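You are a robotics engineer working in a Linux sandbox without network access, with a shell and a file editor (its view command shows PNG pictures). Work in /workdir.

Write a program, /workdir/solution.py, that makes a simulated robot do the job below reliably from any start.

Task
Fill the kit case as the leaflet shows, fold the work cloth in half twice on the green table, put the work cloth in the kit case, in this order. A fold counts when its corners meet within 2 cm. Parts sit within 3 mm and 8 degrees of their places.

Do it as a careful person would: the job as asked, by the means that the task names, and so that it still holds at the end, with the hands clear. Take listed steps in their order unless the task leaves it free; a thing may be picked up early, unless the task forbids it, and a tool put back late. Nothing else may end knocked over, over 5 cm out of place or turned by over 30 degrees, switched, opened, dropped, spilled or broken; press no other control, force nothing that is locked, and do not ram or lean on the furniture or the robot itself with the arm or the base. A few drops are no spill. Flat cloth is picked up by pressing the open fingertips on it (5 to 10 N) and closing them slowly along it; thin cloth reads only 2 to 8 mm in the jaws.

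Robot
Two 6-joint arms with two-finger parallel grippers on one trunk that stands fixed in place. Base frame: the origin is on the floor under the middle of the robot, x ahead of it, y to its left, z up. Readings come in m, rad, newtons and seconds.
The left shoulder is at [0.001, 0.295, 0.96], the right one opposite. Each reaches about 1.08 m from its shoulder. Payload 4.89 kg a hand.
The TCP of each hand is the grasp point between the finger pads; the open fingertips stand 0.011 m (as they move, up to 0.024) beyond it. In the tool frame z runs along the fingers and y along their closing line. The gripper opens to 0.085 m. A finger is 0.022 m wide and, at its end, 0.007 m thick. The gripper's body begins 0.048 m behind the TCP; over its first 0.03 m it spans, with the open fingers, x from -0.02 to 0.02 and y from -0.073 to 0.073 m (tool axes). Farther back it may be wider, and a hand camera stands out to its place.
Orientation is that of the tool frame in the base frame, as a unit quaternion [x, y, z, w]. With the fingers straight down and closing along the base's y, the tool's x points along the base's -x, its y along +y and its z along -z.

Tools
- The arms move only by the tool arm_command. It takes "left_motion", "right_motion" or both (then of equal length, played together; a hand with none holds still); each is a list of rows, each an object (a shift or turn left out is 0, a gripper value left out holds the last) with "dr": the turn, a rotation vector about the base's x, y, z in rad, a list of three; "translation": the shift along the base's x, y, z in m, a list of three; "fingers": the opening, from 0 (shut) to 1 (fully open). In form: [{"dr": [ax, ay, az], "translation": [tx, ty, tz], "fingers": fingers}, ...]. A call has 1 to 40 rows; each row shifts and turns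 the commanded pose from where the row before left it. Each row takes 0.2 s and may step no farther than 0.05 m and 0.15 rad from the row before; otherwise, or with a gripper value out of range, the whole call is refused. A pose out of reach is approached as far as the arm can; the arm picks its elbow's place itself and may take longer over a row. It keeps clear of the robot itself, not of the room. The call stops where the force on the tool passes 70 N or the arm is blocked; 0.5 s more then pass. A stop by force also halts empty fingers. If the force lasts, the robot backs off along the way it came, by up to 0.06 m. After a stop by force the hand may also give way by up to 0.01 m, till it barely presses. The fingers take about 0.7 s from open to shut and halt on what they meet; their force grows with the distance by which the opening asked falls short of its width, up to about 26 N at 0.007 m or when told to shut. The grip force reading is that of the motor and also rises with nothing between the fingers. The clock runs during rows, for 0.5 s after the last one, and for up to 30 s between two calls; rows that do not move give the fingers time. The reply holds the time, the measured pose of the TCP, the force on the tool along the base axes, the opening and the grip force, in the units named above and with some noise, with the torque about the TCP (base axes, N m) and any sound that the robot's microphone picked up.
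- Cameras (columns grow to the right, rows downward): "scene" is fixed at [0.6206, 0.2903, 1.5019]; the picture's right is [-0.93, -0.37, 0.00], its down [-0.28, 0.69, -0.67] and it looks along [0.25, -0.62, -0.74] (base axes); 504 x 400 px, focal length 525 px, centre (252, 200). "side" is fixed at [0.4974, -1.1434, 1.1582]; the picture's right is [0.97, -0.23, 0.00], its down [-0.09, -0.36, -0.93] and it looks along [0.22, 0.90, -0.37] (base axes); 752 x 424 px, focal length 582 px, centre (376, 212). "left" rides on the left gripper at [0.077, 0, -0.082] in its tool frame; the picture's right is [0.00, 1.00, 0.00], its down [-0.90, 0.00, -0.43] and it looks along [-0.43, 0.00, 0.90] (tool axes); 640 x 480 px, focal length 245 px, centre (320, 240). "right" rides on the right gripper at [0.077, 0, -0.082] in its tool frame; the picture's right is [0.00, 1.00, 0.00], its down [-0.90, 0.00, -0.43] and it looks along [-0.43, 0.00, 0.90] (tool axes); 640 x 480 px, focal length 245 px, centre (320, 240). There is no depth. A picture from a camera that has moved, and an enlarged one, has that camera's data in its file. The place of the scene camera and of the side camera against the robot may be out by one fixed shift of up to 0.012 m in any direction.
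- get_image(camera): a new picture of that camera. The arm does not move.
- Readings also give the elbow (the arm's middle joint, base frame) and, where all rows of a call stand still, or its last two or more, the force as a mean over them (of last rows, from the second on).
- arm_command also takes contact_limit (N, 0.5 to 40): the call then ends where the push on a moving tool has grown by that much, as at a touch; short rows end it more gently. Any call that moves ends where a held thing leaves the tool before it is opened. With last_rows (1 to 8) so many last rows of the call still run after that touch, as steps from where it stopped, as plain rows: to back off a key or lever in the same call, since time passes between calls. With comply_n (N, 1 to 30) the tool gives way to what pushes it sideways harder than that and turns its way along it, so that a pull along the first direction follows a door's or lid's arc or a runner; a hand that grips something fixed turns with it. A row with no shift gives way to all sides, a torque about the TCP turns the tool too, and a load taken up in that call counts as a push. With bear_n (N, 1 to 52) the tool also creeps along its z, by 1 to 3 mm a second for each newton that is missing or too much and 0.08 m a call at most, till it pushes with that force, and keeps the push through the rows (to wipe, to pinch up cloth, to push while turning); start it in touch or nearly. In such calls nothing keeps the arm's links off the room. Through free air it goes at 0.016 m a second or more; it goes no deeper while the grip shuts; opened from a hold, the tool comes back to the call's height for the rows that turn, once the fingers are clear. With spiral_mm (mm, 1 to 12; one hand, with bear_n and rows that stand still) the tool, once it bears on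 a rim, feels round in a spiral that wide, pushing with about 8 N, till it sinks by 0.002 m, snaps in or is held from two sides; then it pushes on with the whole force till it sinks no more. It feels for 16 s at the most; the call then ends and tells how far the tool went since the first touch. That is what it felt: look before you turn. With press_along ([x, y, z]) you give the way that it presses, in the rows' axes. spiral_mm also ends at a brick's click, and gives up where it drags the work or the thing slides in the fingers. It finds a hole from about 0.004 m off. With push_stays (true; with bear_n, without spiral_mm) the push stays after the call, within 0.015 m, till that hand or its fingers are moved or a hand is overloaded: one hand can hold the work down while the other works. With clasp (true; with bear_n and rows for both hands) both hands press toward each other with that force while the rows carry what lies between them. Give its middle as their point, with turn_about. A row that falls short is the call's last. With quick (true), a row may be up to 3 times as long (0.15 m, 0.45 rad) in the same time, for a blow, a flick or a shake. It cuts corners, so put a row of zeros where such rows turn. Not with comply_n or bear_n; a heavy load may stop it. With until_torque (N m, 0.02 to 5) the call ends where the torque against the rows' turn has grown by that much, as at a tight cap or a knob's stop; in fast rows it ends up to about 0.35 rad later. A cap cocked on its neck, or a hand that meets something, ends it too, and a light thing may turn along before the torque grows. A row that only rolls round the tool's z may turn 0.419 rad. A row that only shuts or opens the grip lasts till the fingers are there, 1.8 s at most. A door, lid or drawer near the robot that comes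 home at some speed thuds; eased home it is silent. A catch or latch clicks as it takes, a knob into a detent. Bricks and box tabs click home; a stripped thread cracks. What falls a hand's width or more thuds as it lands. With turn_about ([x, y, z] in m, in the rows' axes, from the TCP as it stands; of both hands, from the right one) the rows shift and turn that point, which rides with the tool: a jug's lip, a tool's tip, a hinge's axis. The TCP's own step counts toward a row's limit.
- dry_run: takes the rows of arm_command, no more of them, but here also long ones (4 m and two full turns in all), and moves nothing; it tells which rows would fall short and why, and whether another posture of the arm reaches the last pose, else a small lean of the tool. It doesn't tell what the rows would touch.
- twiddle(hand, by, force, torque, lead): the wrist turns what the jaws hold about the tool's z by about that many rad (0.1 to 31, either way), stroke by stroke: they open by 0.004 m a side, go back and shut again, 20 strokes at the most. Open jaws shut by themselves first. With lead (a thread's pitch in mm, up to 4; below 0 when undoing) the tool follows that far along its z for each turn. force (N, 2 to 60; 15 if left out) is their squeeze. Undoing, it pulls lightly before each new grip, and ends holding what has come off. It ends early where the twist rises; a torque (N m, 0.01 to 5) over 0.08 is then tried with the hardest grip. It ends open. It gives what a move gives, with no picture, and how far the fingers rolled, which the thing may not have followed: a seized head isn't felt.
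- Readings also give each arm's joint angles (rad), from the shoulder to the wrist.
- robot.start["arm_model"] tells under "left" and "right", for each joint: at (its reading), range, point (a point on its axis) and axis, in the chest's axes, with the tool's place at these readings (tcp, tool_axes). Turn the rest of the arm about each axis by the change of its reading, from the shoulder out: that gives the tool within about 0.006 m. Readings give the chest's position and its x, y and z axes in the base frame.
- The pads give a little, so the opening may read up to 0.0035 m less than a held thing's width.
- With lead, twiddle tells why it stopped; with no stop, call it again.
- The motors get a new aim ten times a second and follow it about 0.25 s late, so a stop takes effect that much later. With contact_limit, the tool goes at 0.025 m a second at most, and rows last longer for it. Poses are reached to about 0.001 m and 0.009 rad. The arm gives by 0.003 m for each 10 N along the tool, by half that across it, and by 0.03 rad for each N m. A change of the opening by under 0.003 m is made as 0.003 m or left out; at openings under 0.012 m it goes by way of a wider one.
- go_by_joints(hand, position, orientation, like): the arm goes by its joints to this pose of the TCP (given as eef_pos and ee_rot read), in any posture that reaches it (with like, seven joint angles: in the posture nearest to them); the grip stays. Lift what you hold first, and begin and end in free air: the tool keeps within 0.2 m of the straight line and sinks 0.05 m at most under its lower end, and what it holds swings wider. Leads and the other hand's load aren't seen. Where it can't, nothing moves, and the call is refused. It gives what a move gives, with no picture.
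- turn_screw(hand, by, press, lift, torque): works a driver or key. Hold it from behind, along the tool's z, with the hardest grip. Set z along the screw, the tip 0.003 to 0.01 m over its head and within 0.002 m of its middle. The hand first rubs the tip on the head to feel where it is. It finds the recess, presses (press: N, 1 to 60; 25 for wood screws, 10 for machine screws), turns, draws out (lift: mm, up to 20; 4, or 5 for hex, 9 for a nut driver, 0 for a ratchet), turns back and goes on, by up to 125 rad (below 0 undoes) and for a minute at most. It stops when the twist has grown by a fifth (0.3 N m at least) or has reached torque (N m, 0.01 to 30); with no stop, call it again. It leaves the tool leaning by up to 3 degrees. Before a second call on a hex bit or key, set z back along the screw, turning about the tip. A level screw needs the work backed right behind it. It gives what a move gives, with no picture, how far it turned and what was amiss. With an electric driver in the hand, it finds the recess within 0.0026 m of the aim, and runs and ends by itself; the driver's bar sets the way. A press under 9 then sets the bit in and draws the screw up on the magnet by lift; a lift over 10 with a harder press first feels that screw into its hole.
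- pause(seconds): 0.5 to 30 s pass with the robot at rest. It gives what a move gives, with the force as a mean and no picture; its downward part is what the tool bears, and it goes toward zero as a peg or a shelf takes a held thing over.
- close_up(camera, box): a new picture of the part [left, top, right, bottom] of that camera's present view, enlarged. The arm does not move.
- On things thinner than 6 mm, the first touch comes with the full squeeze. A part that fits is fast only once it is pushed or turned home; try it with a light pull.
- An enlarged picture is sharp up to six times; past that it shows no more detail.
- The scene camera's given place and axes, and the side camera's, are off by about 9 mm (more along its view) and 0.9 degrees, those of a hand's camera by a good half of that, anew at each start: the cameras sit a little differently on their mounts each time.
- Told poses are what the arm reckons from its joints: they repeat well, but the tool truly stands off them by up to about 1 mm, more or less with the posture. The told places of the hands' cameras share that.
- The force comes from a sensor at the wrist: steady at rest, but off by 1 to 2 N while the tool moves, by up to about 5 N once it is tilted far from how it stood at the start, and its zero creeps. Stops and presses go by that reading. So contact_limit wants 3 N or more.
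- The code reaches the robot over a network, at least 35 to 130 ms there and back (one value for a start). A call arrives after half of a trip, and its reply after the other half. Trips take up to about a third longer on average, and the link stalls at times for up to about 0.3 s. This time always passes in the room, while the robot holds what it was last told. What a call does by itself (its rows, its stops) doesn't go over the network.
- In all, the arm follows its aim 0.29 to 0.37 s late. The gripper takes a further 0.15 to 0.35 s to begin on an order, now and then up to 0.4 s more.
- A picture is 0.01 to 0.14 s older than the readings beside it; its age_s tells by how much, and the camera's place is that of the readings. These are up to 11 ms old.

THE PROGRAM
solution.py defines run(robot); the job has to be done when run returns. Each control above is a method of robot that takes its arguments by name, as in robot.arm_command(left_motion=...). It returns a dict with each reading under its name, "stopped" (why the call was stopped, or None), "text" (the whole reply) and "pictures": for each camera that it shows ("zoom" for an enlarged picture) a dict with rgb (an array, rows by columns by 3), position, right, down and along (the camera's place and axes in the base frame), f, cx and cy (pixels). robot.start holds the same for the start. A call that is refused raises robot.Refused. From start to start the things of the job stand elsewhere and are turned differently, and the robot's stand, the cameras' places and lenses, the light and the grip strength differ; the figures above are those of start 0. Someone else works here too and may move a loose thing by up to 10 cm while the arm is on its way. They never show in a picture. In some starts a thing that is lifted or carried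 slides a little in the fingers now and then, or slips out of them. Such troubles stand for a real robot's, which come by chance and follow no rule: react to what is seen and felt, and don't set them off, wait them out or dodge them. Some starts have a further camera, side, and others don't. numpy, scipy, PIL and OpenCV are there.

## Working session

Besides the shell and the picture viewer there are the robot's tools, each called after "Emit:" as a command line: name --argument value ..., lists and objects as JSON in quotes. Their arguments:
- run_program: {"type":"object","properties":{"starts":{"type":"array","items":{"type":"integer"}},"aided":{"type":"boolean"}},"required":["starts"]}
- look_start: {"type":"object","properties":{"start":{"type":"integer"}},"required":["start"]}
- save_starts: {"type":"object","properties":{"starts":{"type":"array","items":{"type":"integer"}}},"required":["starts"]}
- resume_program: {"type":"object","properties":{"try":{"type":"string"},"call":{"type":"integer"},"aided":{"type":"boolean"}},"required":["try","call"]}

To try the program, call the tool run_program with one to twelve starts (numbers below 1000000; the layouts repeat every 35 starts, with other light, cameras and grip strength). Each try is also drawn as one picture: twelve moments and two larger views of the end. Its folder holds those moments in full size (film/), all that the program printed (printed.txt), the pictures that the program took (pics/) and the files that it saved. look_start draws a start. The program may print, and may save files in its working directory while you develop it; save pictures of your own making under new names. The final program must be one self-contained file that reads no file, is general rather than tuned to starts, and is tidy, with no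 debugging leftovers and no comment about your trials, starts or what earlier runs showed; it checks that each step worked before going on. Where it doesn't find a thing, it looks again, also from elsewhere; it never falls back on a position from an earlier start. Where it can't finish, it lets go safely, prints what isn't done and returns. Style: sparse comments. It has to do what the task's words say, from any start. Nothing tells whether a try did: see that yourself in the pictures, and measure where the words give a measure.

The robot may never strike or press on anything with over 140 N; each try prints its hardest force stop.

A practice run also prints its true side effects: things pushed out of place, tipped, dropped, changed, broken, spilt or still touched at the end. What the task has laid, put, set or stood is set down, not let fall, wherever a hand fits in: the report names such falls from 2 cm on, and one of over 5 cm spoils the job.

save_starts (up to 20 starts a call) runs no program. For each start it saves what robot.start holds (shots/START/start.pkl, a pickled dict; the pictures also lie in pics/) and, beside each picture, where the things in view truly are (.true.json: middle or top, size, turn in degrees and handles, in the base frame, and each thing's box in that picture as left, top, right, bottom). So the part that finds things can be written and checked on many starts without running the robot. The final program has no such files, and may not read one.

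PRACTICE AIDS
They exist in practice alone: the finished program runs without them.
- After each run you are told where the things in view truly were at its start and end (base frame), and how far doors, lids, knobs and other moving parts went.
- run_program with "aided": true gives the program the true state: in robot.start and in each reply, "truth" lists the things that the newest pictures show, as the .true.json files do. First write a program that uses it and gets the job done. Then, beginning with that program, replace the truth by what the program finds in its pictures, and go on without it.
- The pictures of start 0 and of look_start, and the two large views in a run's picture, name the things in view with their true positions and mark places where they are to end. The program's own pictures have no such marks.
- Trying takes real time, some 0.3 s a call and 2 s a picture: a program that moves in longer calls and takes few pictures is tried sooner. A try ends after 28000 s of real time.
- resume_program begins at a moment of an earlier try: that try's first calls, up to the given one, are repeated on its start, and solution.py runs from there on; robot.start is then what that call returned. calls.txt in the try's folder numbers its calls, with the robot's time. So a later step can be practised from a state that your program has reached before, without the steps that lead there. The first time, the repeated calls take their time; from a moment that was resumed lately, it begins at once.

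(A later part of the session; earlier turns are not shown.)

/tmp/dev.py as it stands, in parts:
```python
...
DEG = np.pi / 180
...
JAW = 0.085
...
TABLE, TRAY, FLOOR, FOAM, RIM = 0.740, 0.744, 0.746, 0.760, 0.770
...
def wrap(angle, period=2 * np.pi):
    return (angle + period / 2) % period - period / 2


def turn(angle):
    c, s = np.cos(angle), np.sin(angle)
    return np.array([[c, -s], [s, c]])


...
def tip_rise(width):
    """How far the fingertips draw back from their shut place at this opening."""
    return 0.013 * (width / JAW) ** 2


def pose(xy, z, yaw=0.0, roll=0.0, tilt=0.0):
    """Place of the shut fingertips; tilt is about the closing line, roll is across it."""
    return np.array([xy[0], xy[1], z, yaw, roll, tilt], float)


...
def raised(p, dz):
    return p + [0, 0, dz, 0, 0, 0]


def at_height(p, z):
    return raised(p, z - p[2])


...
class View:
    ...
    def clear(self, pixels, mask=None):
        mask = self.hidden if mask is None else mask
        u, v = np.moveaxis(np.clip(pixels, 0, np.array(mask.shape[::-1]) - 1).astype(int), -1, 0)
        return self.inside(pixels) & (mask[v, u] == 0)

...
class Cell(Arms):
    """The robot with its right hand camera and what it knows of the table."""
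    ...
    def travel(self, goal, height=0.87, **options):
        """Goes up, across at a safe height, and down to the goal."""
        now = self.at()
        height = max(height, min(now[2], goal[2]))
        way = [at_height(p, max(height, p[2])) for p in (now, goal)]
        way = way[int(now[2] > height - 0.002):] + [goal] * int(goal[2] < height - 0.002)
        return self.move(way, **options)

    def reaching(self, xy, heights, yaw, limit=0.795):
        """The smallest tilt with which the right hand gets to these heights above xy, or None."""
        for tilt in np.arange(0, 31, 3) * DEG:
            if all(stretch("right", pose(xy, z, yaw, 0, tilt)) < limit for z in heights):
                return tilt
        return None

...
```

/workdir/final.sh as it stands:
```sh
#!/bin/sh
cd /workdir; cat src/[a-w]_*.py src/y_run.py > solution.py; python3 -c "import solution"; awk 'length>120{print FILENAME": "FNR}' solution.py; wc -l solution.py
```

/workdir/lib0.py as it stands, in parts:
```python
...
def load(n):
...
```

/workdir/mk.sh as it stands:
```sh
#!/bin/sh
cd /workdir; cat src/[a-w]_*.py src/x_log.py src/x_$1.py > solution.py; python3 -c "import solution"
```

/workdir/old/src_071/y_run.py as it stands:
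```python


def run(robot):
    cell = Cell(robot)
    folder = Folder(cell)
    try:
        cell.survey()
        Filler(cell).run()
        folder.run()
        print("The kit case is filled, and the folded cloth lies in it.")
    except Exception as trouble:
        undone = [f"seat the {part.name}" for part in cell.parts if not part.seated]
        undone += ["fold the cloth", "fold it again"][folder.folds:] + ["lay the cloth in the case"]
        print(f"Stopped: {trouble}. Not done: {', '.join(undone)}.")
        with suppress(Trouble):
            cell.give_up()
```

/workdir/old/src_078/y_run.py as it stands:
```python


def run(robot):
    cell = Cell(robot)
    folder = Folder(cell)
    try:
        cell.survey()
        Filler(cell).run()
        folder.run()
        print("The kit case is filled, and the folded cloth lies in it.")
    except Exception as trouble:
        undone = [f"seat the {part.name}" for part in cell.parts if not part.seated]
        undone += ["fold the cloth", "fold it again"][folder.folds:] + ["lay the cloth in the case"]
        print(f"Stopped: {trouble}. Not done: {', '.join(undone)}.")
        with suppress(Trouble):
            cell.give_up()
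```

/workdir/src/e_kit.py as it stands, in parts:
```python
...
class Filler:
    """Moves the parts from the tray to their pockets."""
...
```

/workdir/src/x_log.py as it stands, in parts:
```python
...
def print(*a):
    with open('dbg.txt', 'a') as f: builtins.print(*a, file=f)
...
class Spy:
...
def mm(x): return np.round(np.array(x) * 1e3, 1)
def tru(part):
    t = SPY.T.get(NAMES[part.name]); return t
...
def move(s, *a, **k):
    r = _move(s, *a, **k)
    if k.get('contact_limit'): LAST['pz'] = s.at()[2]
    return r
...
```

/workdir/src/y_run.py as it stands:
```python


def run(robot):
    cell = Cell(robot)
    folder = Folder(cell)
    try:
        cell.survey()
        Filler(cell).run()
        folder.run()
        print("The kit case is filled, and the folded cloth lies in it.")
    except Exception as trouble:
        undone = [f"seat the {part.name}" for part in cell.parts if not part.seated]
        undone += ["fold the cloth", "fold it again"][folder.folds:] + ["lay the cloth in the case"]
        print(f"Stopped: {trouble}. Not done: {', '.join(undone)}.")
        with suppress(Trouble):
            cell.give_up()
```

```bash
cd /workdir && cat > t51.py <<'E'
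import pickle, glob, numpy as np, collections
from scipy.spatial.transform import Rotation as R
N={'mint spool':'mint kit spool','rose spool':'rose kit spool','blue bead tube':'blue bead tube','amber bead tube':'amber bead tube','wax block':'wax block','clasp tin':'clasp tin','glue stick':'glue stick','needle case':'needle case'}
w=lambda a:(a+180)%360-180
for f in sorted(glob.glob('runs/0[3-6]*_*/log.pkl')):
    try: L=pickle.load(open(f,'rb'))['log']
    except Exception: continue
    out=[];big=0
    for a,b in zip(L,L[1:]):
        if not isinstance(a,dict) or 'tag' not in a: break
        if a['tag'].startswith('pick ') and b['tag']=='place '+a['tag'][5:]:
            t=N[a['tag'][5:]]
            if t not in a['T']: continue
            Q=[R.from_quat(e['state']['right_ee_rot']) for e in (a,b)]
            r=[w(e['T'][t]['yaw']-np.degrees((q*R.from_quat([0,1,0,0]).inv()).as_euler('ZXY')[0])) for e,q in zip((a,b),Q)]
            p=[q.inv().apply(np.array(e['T'][t]['centre'])-e['state']['right_eef_pos'])*1e3 for e,q in zip((a,b),Q)]
            s=w(r[1]-r[0]); d=p[1]-p[0]
            if abs(s)>2.5 or abs(d[2])>2.5: out.append('%s@%d spin %d off %s d %s w %.1f'%(t[:5],r[0]%180,s,p[0][:2].round(1),d.round(1),b['state']['right_width']*1e3))
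    if out: print(f[5:-8],' | '.join(out))
E
python3 t51.py
```

```text
032_start5 needl@44 spin -9 off [-0.2 -0.8] d [-0.6  0.5 -0.7] w 15.7
035_start10 rose @44 spin 0 off [-1.2 -0.5] d [ 0.4  0.8 -3.5] w 28.9 | wax b@179 spin 0 off [-1.2 -0.6] d [0.1 0.7 2.6] w 24.1
035_start9 blue @14 spin -3 off [0.5 0.1] d [ 0.4 -0.3 -0.4] w 21.6
053_start30 amber@15 spin -3 off [-1.6  1.1] d [ 0.  -1.1  0.7] w 21.9 | wax b@179 spin 1 off [-0.1  0.3] d [ 0.7 -0.2  5.1] w 24.0
054_start48 mint @44 spin 0 off [0.7 0.7] d [ 0.  -0.1 -3.1] w 28.7
054_start52 mint @44 spin 0 off [ 0.7 -1.2] d [ 0.   1.3 -3.2] w 28.8
054_start57 clasp@179 spin -2 off [-0.6  0.9] d [-43.6  -6.8  78. ] w 34.1
055_start66 wax b@179 spin 0 off [-1.2  0.2] d [0.3 0.1 2.9] w 23.9
055_start67 mint @44 spin 1 off [-1.9 -0.2] d [ 0.3 -0.3 -3.4] w 28.8 | blue @14 spin -2 off [-1.5 -1.2] d [0.1 1.2 0.6] w 22.0 | glue @44 spin -10 off [-3.9  0.9] d [-0.3 -1.   0.5] w 15.5
055_start71 clasp@0 spin 0 off [-1.7 -0.7] d [0.4 0.5 4.7] w 42.0
063_start215 amber@14 spin -3 off [-0.3  2.3] d [-0.  -2.5  1.6] w 21.6 | wax b@179 spin 0 off [1.2 0.1] d [-0.8  0.   3.6] w 24.0 | glue @45 spin 15 off [-1.1  1. ] d [ 0.1 -1.4 -0.7] w 16.1
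063_start224 clasp@179 spin -5 off [0.3 0.4] d [-0.3 -0.8  0.4] w 41.5
067_start226 blue @15 spin -4 off [-0.5 -2.8] d [0.3 2.2 0.4] w 21.6 | amber@15 spin -3 off [-1.3 -1.2] d [ 0.1  0.3 -0.2] w 21.6
067_start227 needl@44 spin 12 off [-1.4 -0.6] d [1.1 0.6 1. ] w 15.7
067_start230 needl@44 spin -16 off [-0.7 -0. ] d [-0.1 -1.7 -0.1] w 16.0
067_start233 clasp@179 spin 0 off [1.6 1.1] d [-0.1 -0.1  6.4] w 41.9
067_start237 clasp@0 spin 5 off [-1.7 -2.1] d [-0.   1.9 -0. ] w 41.6 | glue @45 spin 17 off [-3.3 -0.2] d [ 0.  -0.1 -0.6] w 16.0
```

```bash
cd /workdir && cat > src/x_spin.py <<'E'
def run(robot):
    global SPY
    SPY = Spy(robot); cell = Cell(SPY); f = SPY.filler = Filler(cell); SPY.cell = cell
    rng = np.random.default_rng(int(robot.start['right_eef_pos'][0] * 1e4))
    cell.move(left=cell.PARK, right=pose((0.72, -0.1), 1.0), jaws=JAW); SPY.get_image(camera='right')
    for part in cell.parts[6:8]:
        width = 2 * part.half[0]
        for i in range(45):
            t = tru(part); y0 = t['yaw']; rel = rng.choice([30, 45, 45, 60, 52, 90]) + rng.uniform(-1.5, 1.5)
            yaw = wrap((y0 + 90 + rel) * DEG - 0.8, np.pi) + 0.8
            off = rng.normal(0, 1, 2) * [0.0015, 0.0008]
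            xy = np.array(t['centre'][:2]) + turn(yaw) @ off
            tilt = cell.reaching(xy, (0.77, 0.85), yaw)
            if t['tilt'] > 5 or tilt is None: break
            grip = pose(xy, TRAY + 0.026 - tip_rise(width), yaw, 0, tilt)
            cell.travel(at_height(grip, 0.82), 0.82 if i else 0.87, jaws=width + 0.014)
            cell.move(grip, step=0.01)
            cell.grip([width + 0.003, width - 0.008, width - 0.008])
            cell.move([raised(grip, 0.03), raised(grip, 0.0005)], step=0.03); w = cell.width()
            cell.grip([width + 0.005]); cell.move(at_height(grip, 0.82), step=0.02)
            SPY.get_image(camera='right'); SPY.log.clear()
            print('SPIN', part.name[:4], round(rel, 1), round(wrap((tru(part)['yaw'] - y0) * DEG) / DEG), *mm(off), mm(w), round(tilt / DEG))
E
./mk.sh spin
```

```text
(no output)
```

Emit:
run_program --starts '[1,7,19,29]' --aided true

```text
start 1: the program ran to its end; ended at 880 s after 632 calls; force stops 0; side effects: none; picture: runs/080_start1/film.png
truly, at the start (base frame, m): kit case middle [0.78, -0.268, 0.755], turned -96.0 degrees; amber bead tube middle [0.797, -0.079, 0.772], turned -85.0 degrees; rose kit spool middle [0.733, -0.084, 0.766], turned -85.0 degrees; mint kit spool middle [0.791, -0.013, 0.766], turned -85.0 degrees; blue bead tube middle [0.728, -0.018, 0.772], turned -85.0 degrees; clasp tin middle [0.661, -0.089, 0.759], turned -85.0 degrees; needle case middle [0.855, -0.074, 0.77], turned -85.0 degrees; glue stick middle [0.849, -0.008, 0.775], turned -85.0 degrees; wax block middle [0.656, -0.022, 0.76], turned 5.0 degrees; work cloth middle [0.752, -0.542, 0.741], its own corners [[0.64, -0.387, 0.741], [0.598, -0.644, 0.741], [0.857,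 -0.69, 0.741], [0.898, -0.433, 0.741]], 100% lying open; green table top [0.9, -0.095, 0.74], turned -90.0 degrees; kit case top [0.844, -0.275, 0.746], turned -96.0 degrees; goods tray middle [0.748, -0.05, 0.746], turned -85.0 degrees; teal t-shirt middle [0.757, 0.267, 0.762], its own corners (two of the hem, then the upper outer ends) [[0.706, 0.26, 0.745], [0.725, 0.269, 0.742], [0.795, 0.21, 0.741], [0.673, 0.345, 0.741]], the middle of its top edge [0.805, 0.311, 0.742], 23% lying open
truly, at the end (base frame, m): kit case middle [0.78, -0.268, 0.755], turned -96.0 degrees; amber bead tube middle [0.797, -0.079, 0.772], turned -85.0 degrees; rose kit spool middle [0.733, -0.084, 0.766], turned -85.0 degrees; mint kit spool middle [0.792, -0.013, 0.766], turned -85.0 degrees; blue bead tube middle [0.728, -0.018, 0.772], turned -85.0 degrees; clasp tin middle [0.662, -0.089, 0.759], turned -85.0 degrees; needle case middle [0.836, -0.055, 0.77], turned -97.0 degrees; glue stick middle [0.84, -0.003, 0.775], turned -81.0 degrees; wax block middle [0.656, -0.022, 0.76], turned 5.0 degrees; work cloth middle [0.752, -0.542, 0.741], its own corners [[0.64, -0.387, 0.741], [0.598, -0.644, 0.741], [0.857, -0.69, 0.741], [0.898, -0.433, 0.741]], 100% lying open; green table top [0.9, -0.095, 0.74], turned -90.0 degrees; kit case top [0.844, -0.275, 0.746], turned -96.0 degrees; goods tray middle [0.749, -0.05, 0.746], turned -85.0 degrees; kit leaflet middle [1.122, -0.22, 0.873], turned -90.0 degrees; teal t-shirt middle [0.757, 0.267, 0.762], its own corners (two of the hem, then the upper outer ends) [[0.706, 0.26, 0.745], [0.725, 0.269, 0.742], [0.795, 0.21, 0.741], [0.673, 0.345, 0.741]], the middle of its top edge [0.805, 0.311, 0.742], 23% lying open

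start 7: the program ran to its end; ended at 828 s after 632 calls; force stops 0; side effects: none; picture: runs/080_start7/film.png
truly, at the start (base frame, m): kit case middle [0.765, -0.241, 0.755], turned -90.0 degrees; amber bead tube middle [0.801, -0.083, 0.772], turned -90.0 degrees; rose kit spool middle [0.737, -0.083, 0.766], turned -90.0 degrees; mint kit spool middle [0.801, -0.017, 0.766], turned -90.0 degrees; blue bead tube middle [0.737, -0.017, 0.772], turned -90.0 degrees; clasp tin middle [0.665, -0.082, 0.759], turned -90.0 degrees; needle case middle [0.859, -0.083, 0.77], turned -90.0 degrees; glue stick middle [0.859, -0.017, 0.775], turned -90.0 degrees; wax block middle [0.665, -0.015, 0.76], turned 0.0 degrees; work cloth middle [0.761, -0.551, 0.741], its own corners [[0.627, -0.415, 0.741], [0.624, -0.675, 0.741], [0.887, -0.682, 0.741], [0.89, -0.421, 0.741]], 100% lying open; green table top [0.9, -0.095, 0.74], turned -90.0 degrees; kit case top [0.829, -0.241, 0.746], turned -90.0 degrees; goods tray middle [0.755, -0.05, 0.746], turned -90.0 degrees; teal t-shirt middle [0.757, 0.267, 0.762], its own corners (two of the hem, then the upper outer ends) [[0.706, 0.26, 0.745], [0.725, 0.268, 0.742], [0.795, 0.209, 0.741], [0.673, 0.345, 0.741]], the middle of its top edge [0.805, 0.311, 0.742], 23% lying open
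truly, at the end (base frame, m): kit case middle [0.765, -0.241, 0.755], turned -90.0 degrees; amber bead tube middle [0.801, -0.083, 0.772], turned -90.0 degrees; rose kit spool middle [0.737, -0.083, 0.766], turned -90.0 degrees; mint kit spool middle [0.801, -0.017, 0.766], turned -90.0 degrees; blue bead tube middle [0.737, -0.017, 0.772], turned -90.0 degrees; clasp tin middle [0.665, -0.082, 0.759], turned -90.0 degrees; needle case middle [0.848, -0.081, 0.77], turned -102.0 degrees; glue stick middle [0.855, -0.008, 0.775], turned -97.0 degrees; wax block middle [0.665, -0.015, 0.76], turned 0.0 degrees; work cloth middle [0.761, -0.551, 0.741], its own corners [[0.627, -0.415, 0.741], [0.624, -0.675, 0.741], [0.887, -0.682, 0.741], [0.89, -0.421, 0.741]], 100% lying open; green table top [0.9, -0.095, 0.74], turned -90.0 degrees; kit case top [0.829, -0.241, 0.746], turned -90.0 degrees; goods tray middle [0.755, -0.05, 0.746], turned -90.0 degrees; kit leaflet middle [1.081, -0.292, 0.873], turned -96.0 degrees; teal t-shirt middle [0.757, 0.267, 0.762], its own corners (two of the hem, then the upper outer ends) [[0.706, 0.26, 0.745], [0.725, 0.268, 0.742], [0.795, 0.209, 0.741], [0.673, 0.345, 0.741]], the middle of its top edge [0.805, 0.311, 0.742], 23% lying open

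start 19: the program ran to its end; ended at 896 s after 632 calls; force stops 0; side effects: none; picture: runs/080_start19/film.png
truly, at the start (base frame, m): kit case middle [0.753, -0.299, 0.755], turned -93.0 degrees; amber bead tube middle [0.801, -0.133, 0.772], turned -90.0 degrees; rose kit spool middle [0.737, -0.133, 0.766], turned -90.0 degrees; mint kit spool middle [0.801, -0.067, 0.766], turned -90.0 degrees; blue bead tube middle [0.737, -0.067, 0.772], turned -90.0 degrees; clasp tin middle [0.665, -0.132, 0.759], turned -90.0 degrees; needle case middle [0.859, -0.133, 0.77], turned -90.0 degrees; glue stick middle [0.859, -0.067, 0.775], turned -90.0 degrees; wax block middle [0.665, -0.065, 0.76], turned 0.0 degrees; work cloth middle [0.829, -0.583, 0.741], its own corners [[0.673, -0.474, 0.741], [0.718, -0.73, 0.741], [0.977, -0.688, 0.741], [0.932, -0.432, 0.741]], 100% lying open; green table top [0.9, -0.145, 0.74], turned -90.0 degrees; kit case top [0.817, -0.302, 0.746], turned -93.0 degrees; teal t-shirt middle [0.757, 0.217, 0.762], its own corners (two of the hem, then the upper outer ends) [[0.706, 0.21, 0.745], [0.725, 0.218, 0.742], [0.795, 0.159, 0.741], [0.673, 0.295, 0.741]], the middle of its top edge [0.805, 0.261, 0.742], 23% lying open; goods tray middle [0.755, -0.1, 0.746], turned -90.0 degrees
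truly, at the end (base frame, m): kit case middle [0.753, -0.299, 0.755], turned -93.0 degrees; amber bead tube middle [0.801, -0.133, 0.772], turned -90.0 degrees; rose kit spool middle [0.737, -0.133, 0.766], turned -90.0 degrees; mint kit spool middle [0.801, -0.067, 0.766], turned -90.0 degrees; blue bead tube middle [0.737, -0.067, 0.772], turned -90.0 degrees; clasp tin middle [0.665, -0.132, 0.759], turned -90.0 degrees; needle case middle [0.848, -0.128, 0.77], turned -98.0 degrees; glue stick middle [0.849, -0.046, 0.775], turned -95.0 degrees; wax block middle [0.665, -0.065, 0.76], turned 0.0 degrees; work cloth middle [0.829, -0.583, 0.741], its own corners [[0.673, -0.474, 0.741], [0.718, -0.73, 0.741], [0.977, -0.688, 0.741], [0.932, -0.432, 0.741]], 100% lying open; green table top [0.9, -0.145, 0.74], turned -90.0 degrees; kit case top [0.817, -0.302, 0.746], turned -93.0 degrees; goods tray middle [0.755, -0.1, 0.746], turned -90.0 degrees; kit leaflet middle [1.062, -0.202, 0.873], turned -92.0 degrees; teal t-shirt middle [0.757, 0.217, 0.762], its own corners (two of the hem, then the upper outer ends) [[0.706, 0.21, 0.745], [0.725, 0.218, 0.742], [0.795, 0.159, 0.741], [0.673, 0.295, 0.741]], the middle of its top edge [0.805, 0.261, 0.742], 23% lying open

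start 29: the program ran to its end; ended at 852 s after 632 calls; force stops 0; side effects: none; picture: runs/080_start29/film.png
truly, at the start (base frame, m): kit case middle [0.76, -0.301, 0.755], turned -93.0 degrees; amber bead tube middle [0.82, -0.13, 0.772], turned -88.0 degrees; rose kit spool middle [0.756, -0.133, 0.766], turned -88.0 degrees; mint kit spool middle [0.818, -0.064, 0.766], turned -88.0 degrees; blue bead tube middle [0.754, -0.067, 0.772], turned -88.0 degrees; clasp tin middle [0.684, -0.134, 0.759], turned -88.0 degrees; needle case middle [0.878, -0.128, 0.77], turned -88.0 degrees; glue stick middle [0.876, -0.062, 0.775], turned -88.0 degrees; wax block middle [0.682, -0.067, 0.76], turned 2.0 degrees; work cloth middle [0.806, -0.573, 0.741], its own corners [[0.673, -0.436, 0.741], [0.669, -0.697, 0.741], [0.931, -0.705, 0.741], [0.936, -0.445, 0.741]], 100% lying open; green table top [0.9, -0.145, 0.74], turned -90.0 degrees; kit case top [0.824, -0.304, 0.746], turned -93.0 degrees; goods tray middle [0.773, -0.099, 0.746], turned -88.0 degrees; teal t-shirt middle [0.757, 0.217, 0.762], its own corners (two of the hem, then the upper outer ends) [[0.706, 0.21, 0.745], [0.725, 0.219, 0.742], [0.795, 0.16, 0.741], [0.673, 0.295, 0.741]], the middle of its top edge [0.805, 0.261, 0.742], 23% lying open
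truly, at the end (base frame, m): kit case middle [0.76, -0.301, 0.755], turned -93.0 degrees; amber bead tube middle [0.82, -0.13, 0.772], turned -88.0 degrees; rose kit spool middle [0.756, -0.133, 0.766], turned -88.0 degrees; mint kit spool middle [0.818, -0.064, 0.766], turned -88.0 degrees; blue bead tube middle [0.754, -0.067, 0.772], turned -88.0 degrees; clasp tin middle [0.684, -0.134, 0.759], turned -88.0 degrees; needle case middle [0.891, -0.15, 0.77], turned -101.0 degrees; glue stick middle [0.881, -0.071, 0.775], turned -91.0 degrees; wax block middle [0.682, -0.067, 0.76], turned 2.0 degrees; work cloth middle [0.806, -0.573, 0.741], its own corners [[0.673, -0.436, 0.741], [0.669, -0.697, 0.741], [0.931, -0.705, 0.741], [0.936, -0.445, 0.741]], 100% lying open; green table top [0.9, -0.145, 0.74], turned -90.0 degrees; kit case top [0.824, -0.304, 0.746], turned -93.0 degrees; goods tray middle [0.773, -0.099, 0.746], turned -88.0 degrees; kit leaflet middle [1.089, -0.324, 0.873], turned -89.0 degrees; teal t-shirt middle [0.757, 0.217, 0.762], its own corners (two of the hem, then the upper outer ends) [[0.706, 0.21, 0.745], [0.725, 0.219, 0.742], [0.795, 0.16, 0.741], [0.673, 0.295, 0.741]], the middle of its top edge [0.805, 0.261, 0.742], 23% lying open
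```

```bash
cd /workdir && ./final.sh && cat runs/080_*/dbg.txt | grep SPIN | python3 -c "
import sys,collections,numpy as np
D=collections.defaultdict(list)
for l in sys.stdin:
    v=l.split(); a=min([30,45,52,60,90],key=lambda x:abs(x-float(v[2]))); D[v[1],a].append((int(v[3]),float(v[4]),float(v[5]),float(v[6])))
for k in sorted(D):
    v=np.array(D[k]); print(k,len(v),'rms %.1f'%np.sqrt((v[:,0]**2).mean()),'w %.2f'%v[:,3].mean(),sorted(int(x) for x in v[abs(v[:,0])>3,0]))
"
```

```text
1476 solution.py
('glue', 30) 24 rms 1.2 w 15.66 []
('glue', 45) 67 rms 0.5 w 15.97 []
('glue', 52) 25 rms 1.1 w 15.84 []
('glue', 60) 32 rms 1.1 w 15.80 []
('glue', 90) 32 rms 0.6 w 16.02 []
('need', 30) 34 rms 1.3 w 15.74 []
('need', 45) 49 rms 0.6 w 15.98 []
('need', 52) 34 rms 1.1 w 15.86 []
('need', 60) 31 rms 0.7 w 15.75 []
('need', 90) 32 rms 0.4 w 15.96 []
```

```bash
cd /workdir && ls runs/079_start164/pics | wc -l && python3 - <<'E'
import pickle, cv2, numpy as np
L=pickle.load(open('runs/067_start230/log.pkl','rb'))['log']
ims=[e for e in L if e['tag'] in('pick glue stick','pick needle case','pick clasp tin')]
ims=[ims[i] for i in (0,2,3,4,5)]+[e for e in L if e['tag']=='inspect'][:1]
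t=[cv2.resize(e['pic']['rgb'],(480,360)) for e in ims]
cv2.imwrite('v/facing.png',np.vstack([np.hstack(t[:3]),np.hstack(t[3:6])])[...,::-1])
E
```

```text
148
```

View /workdir/v/facing.png

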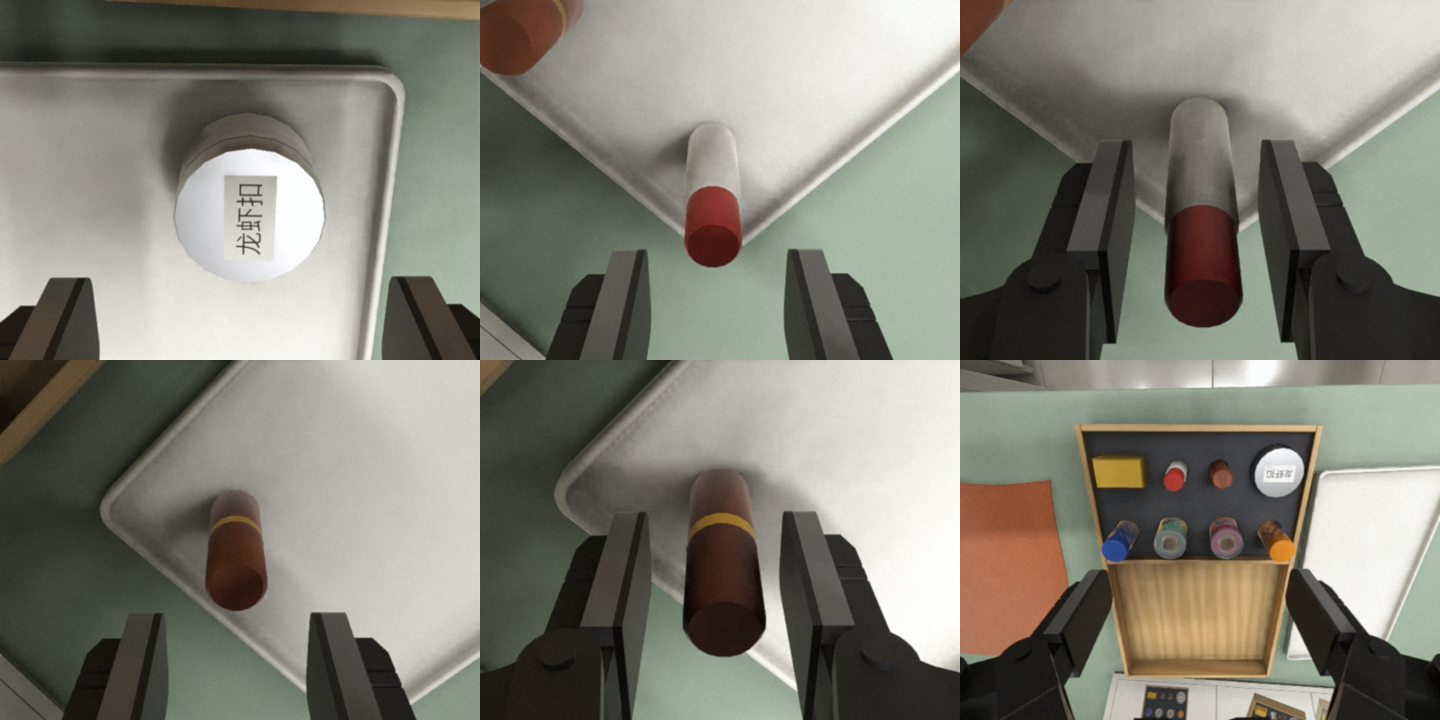

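```bash
cd /workdir && md5sum solution.py old/solution_078.py
```

```text
9fcedaf6408d9e98752e0a72f8216643  solution.py
9fcedaf6408d9e98752e0a72f8216643  old/solution_078.py
```

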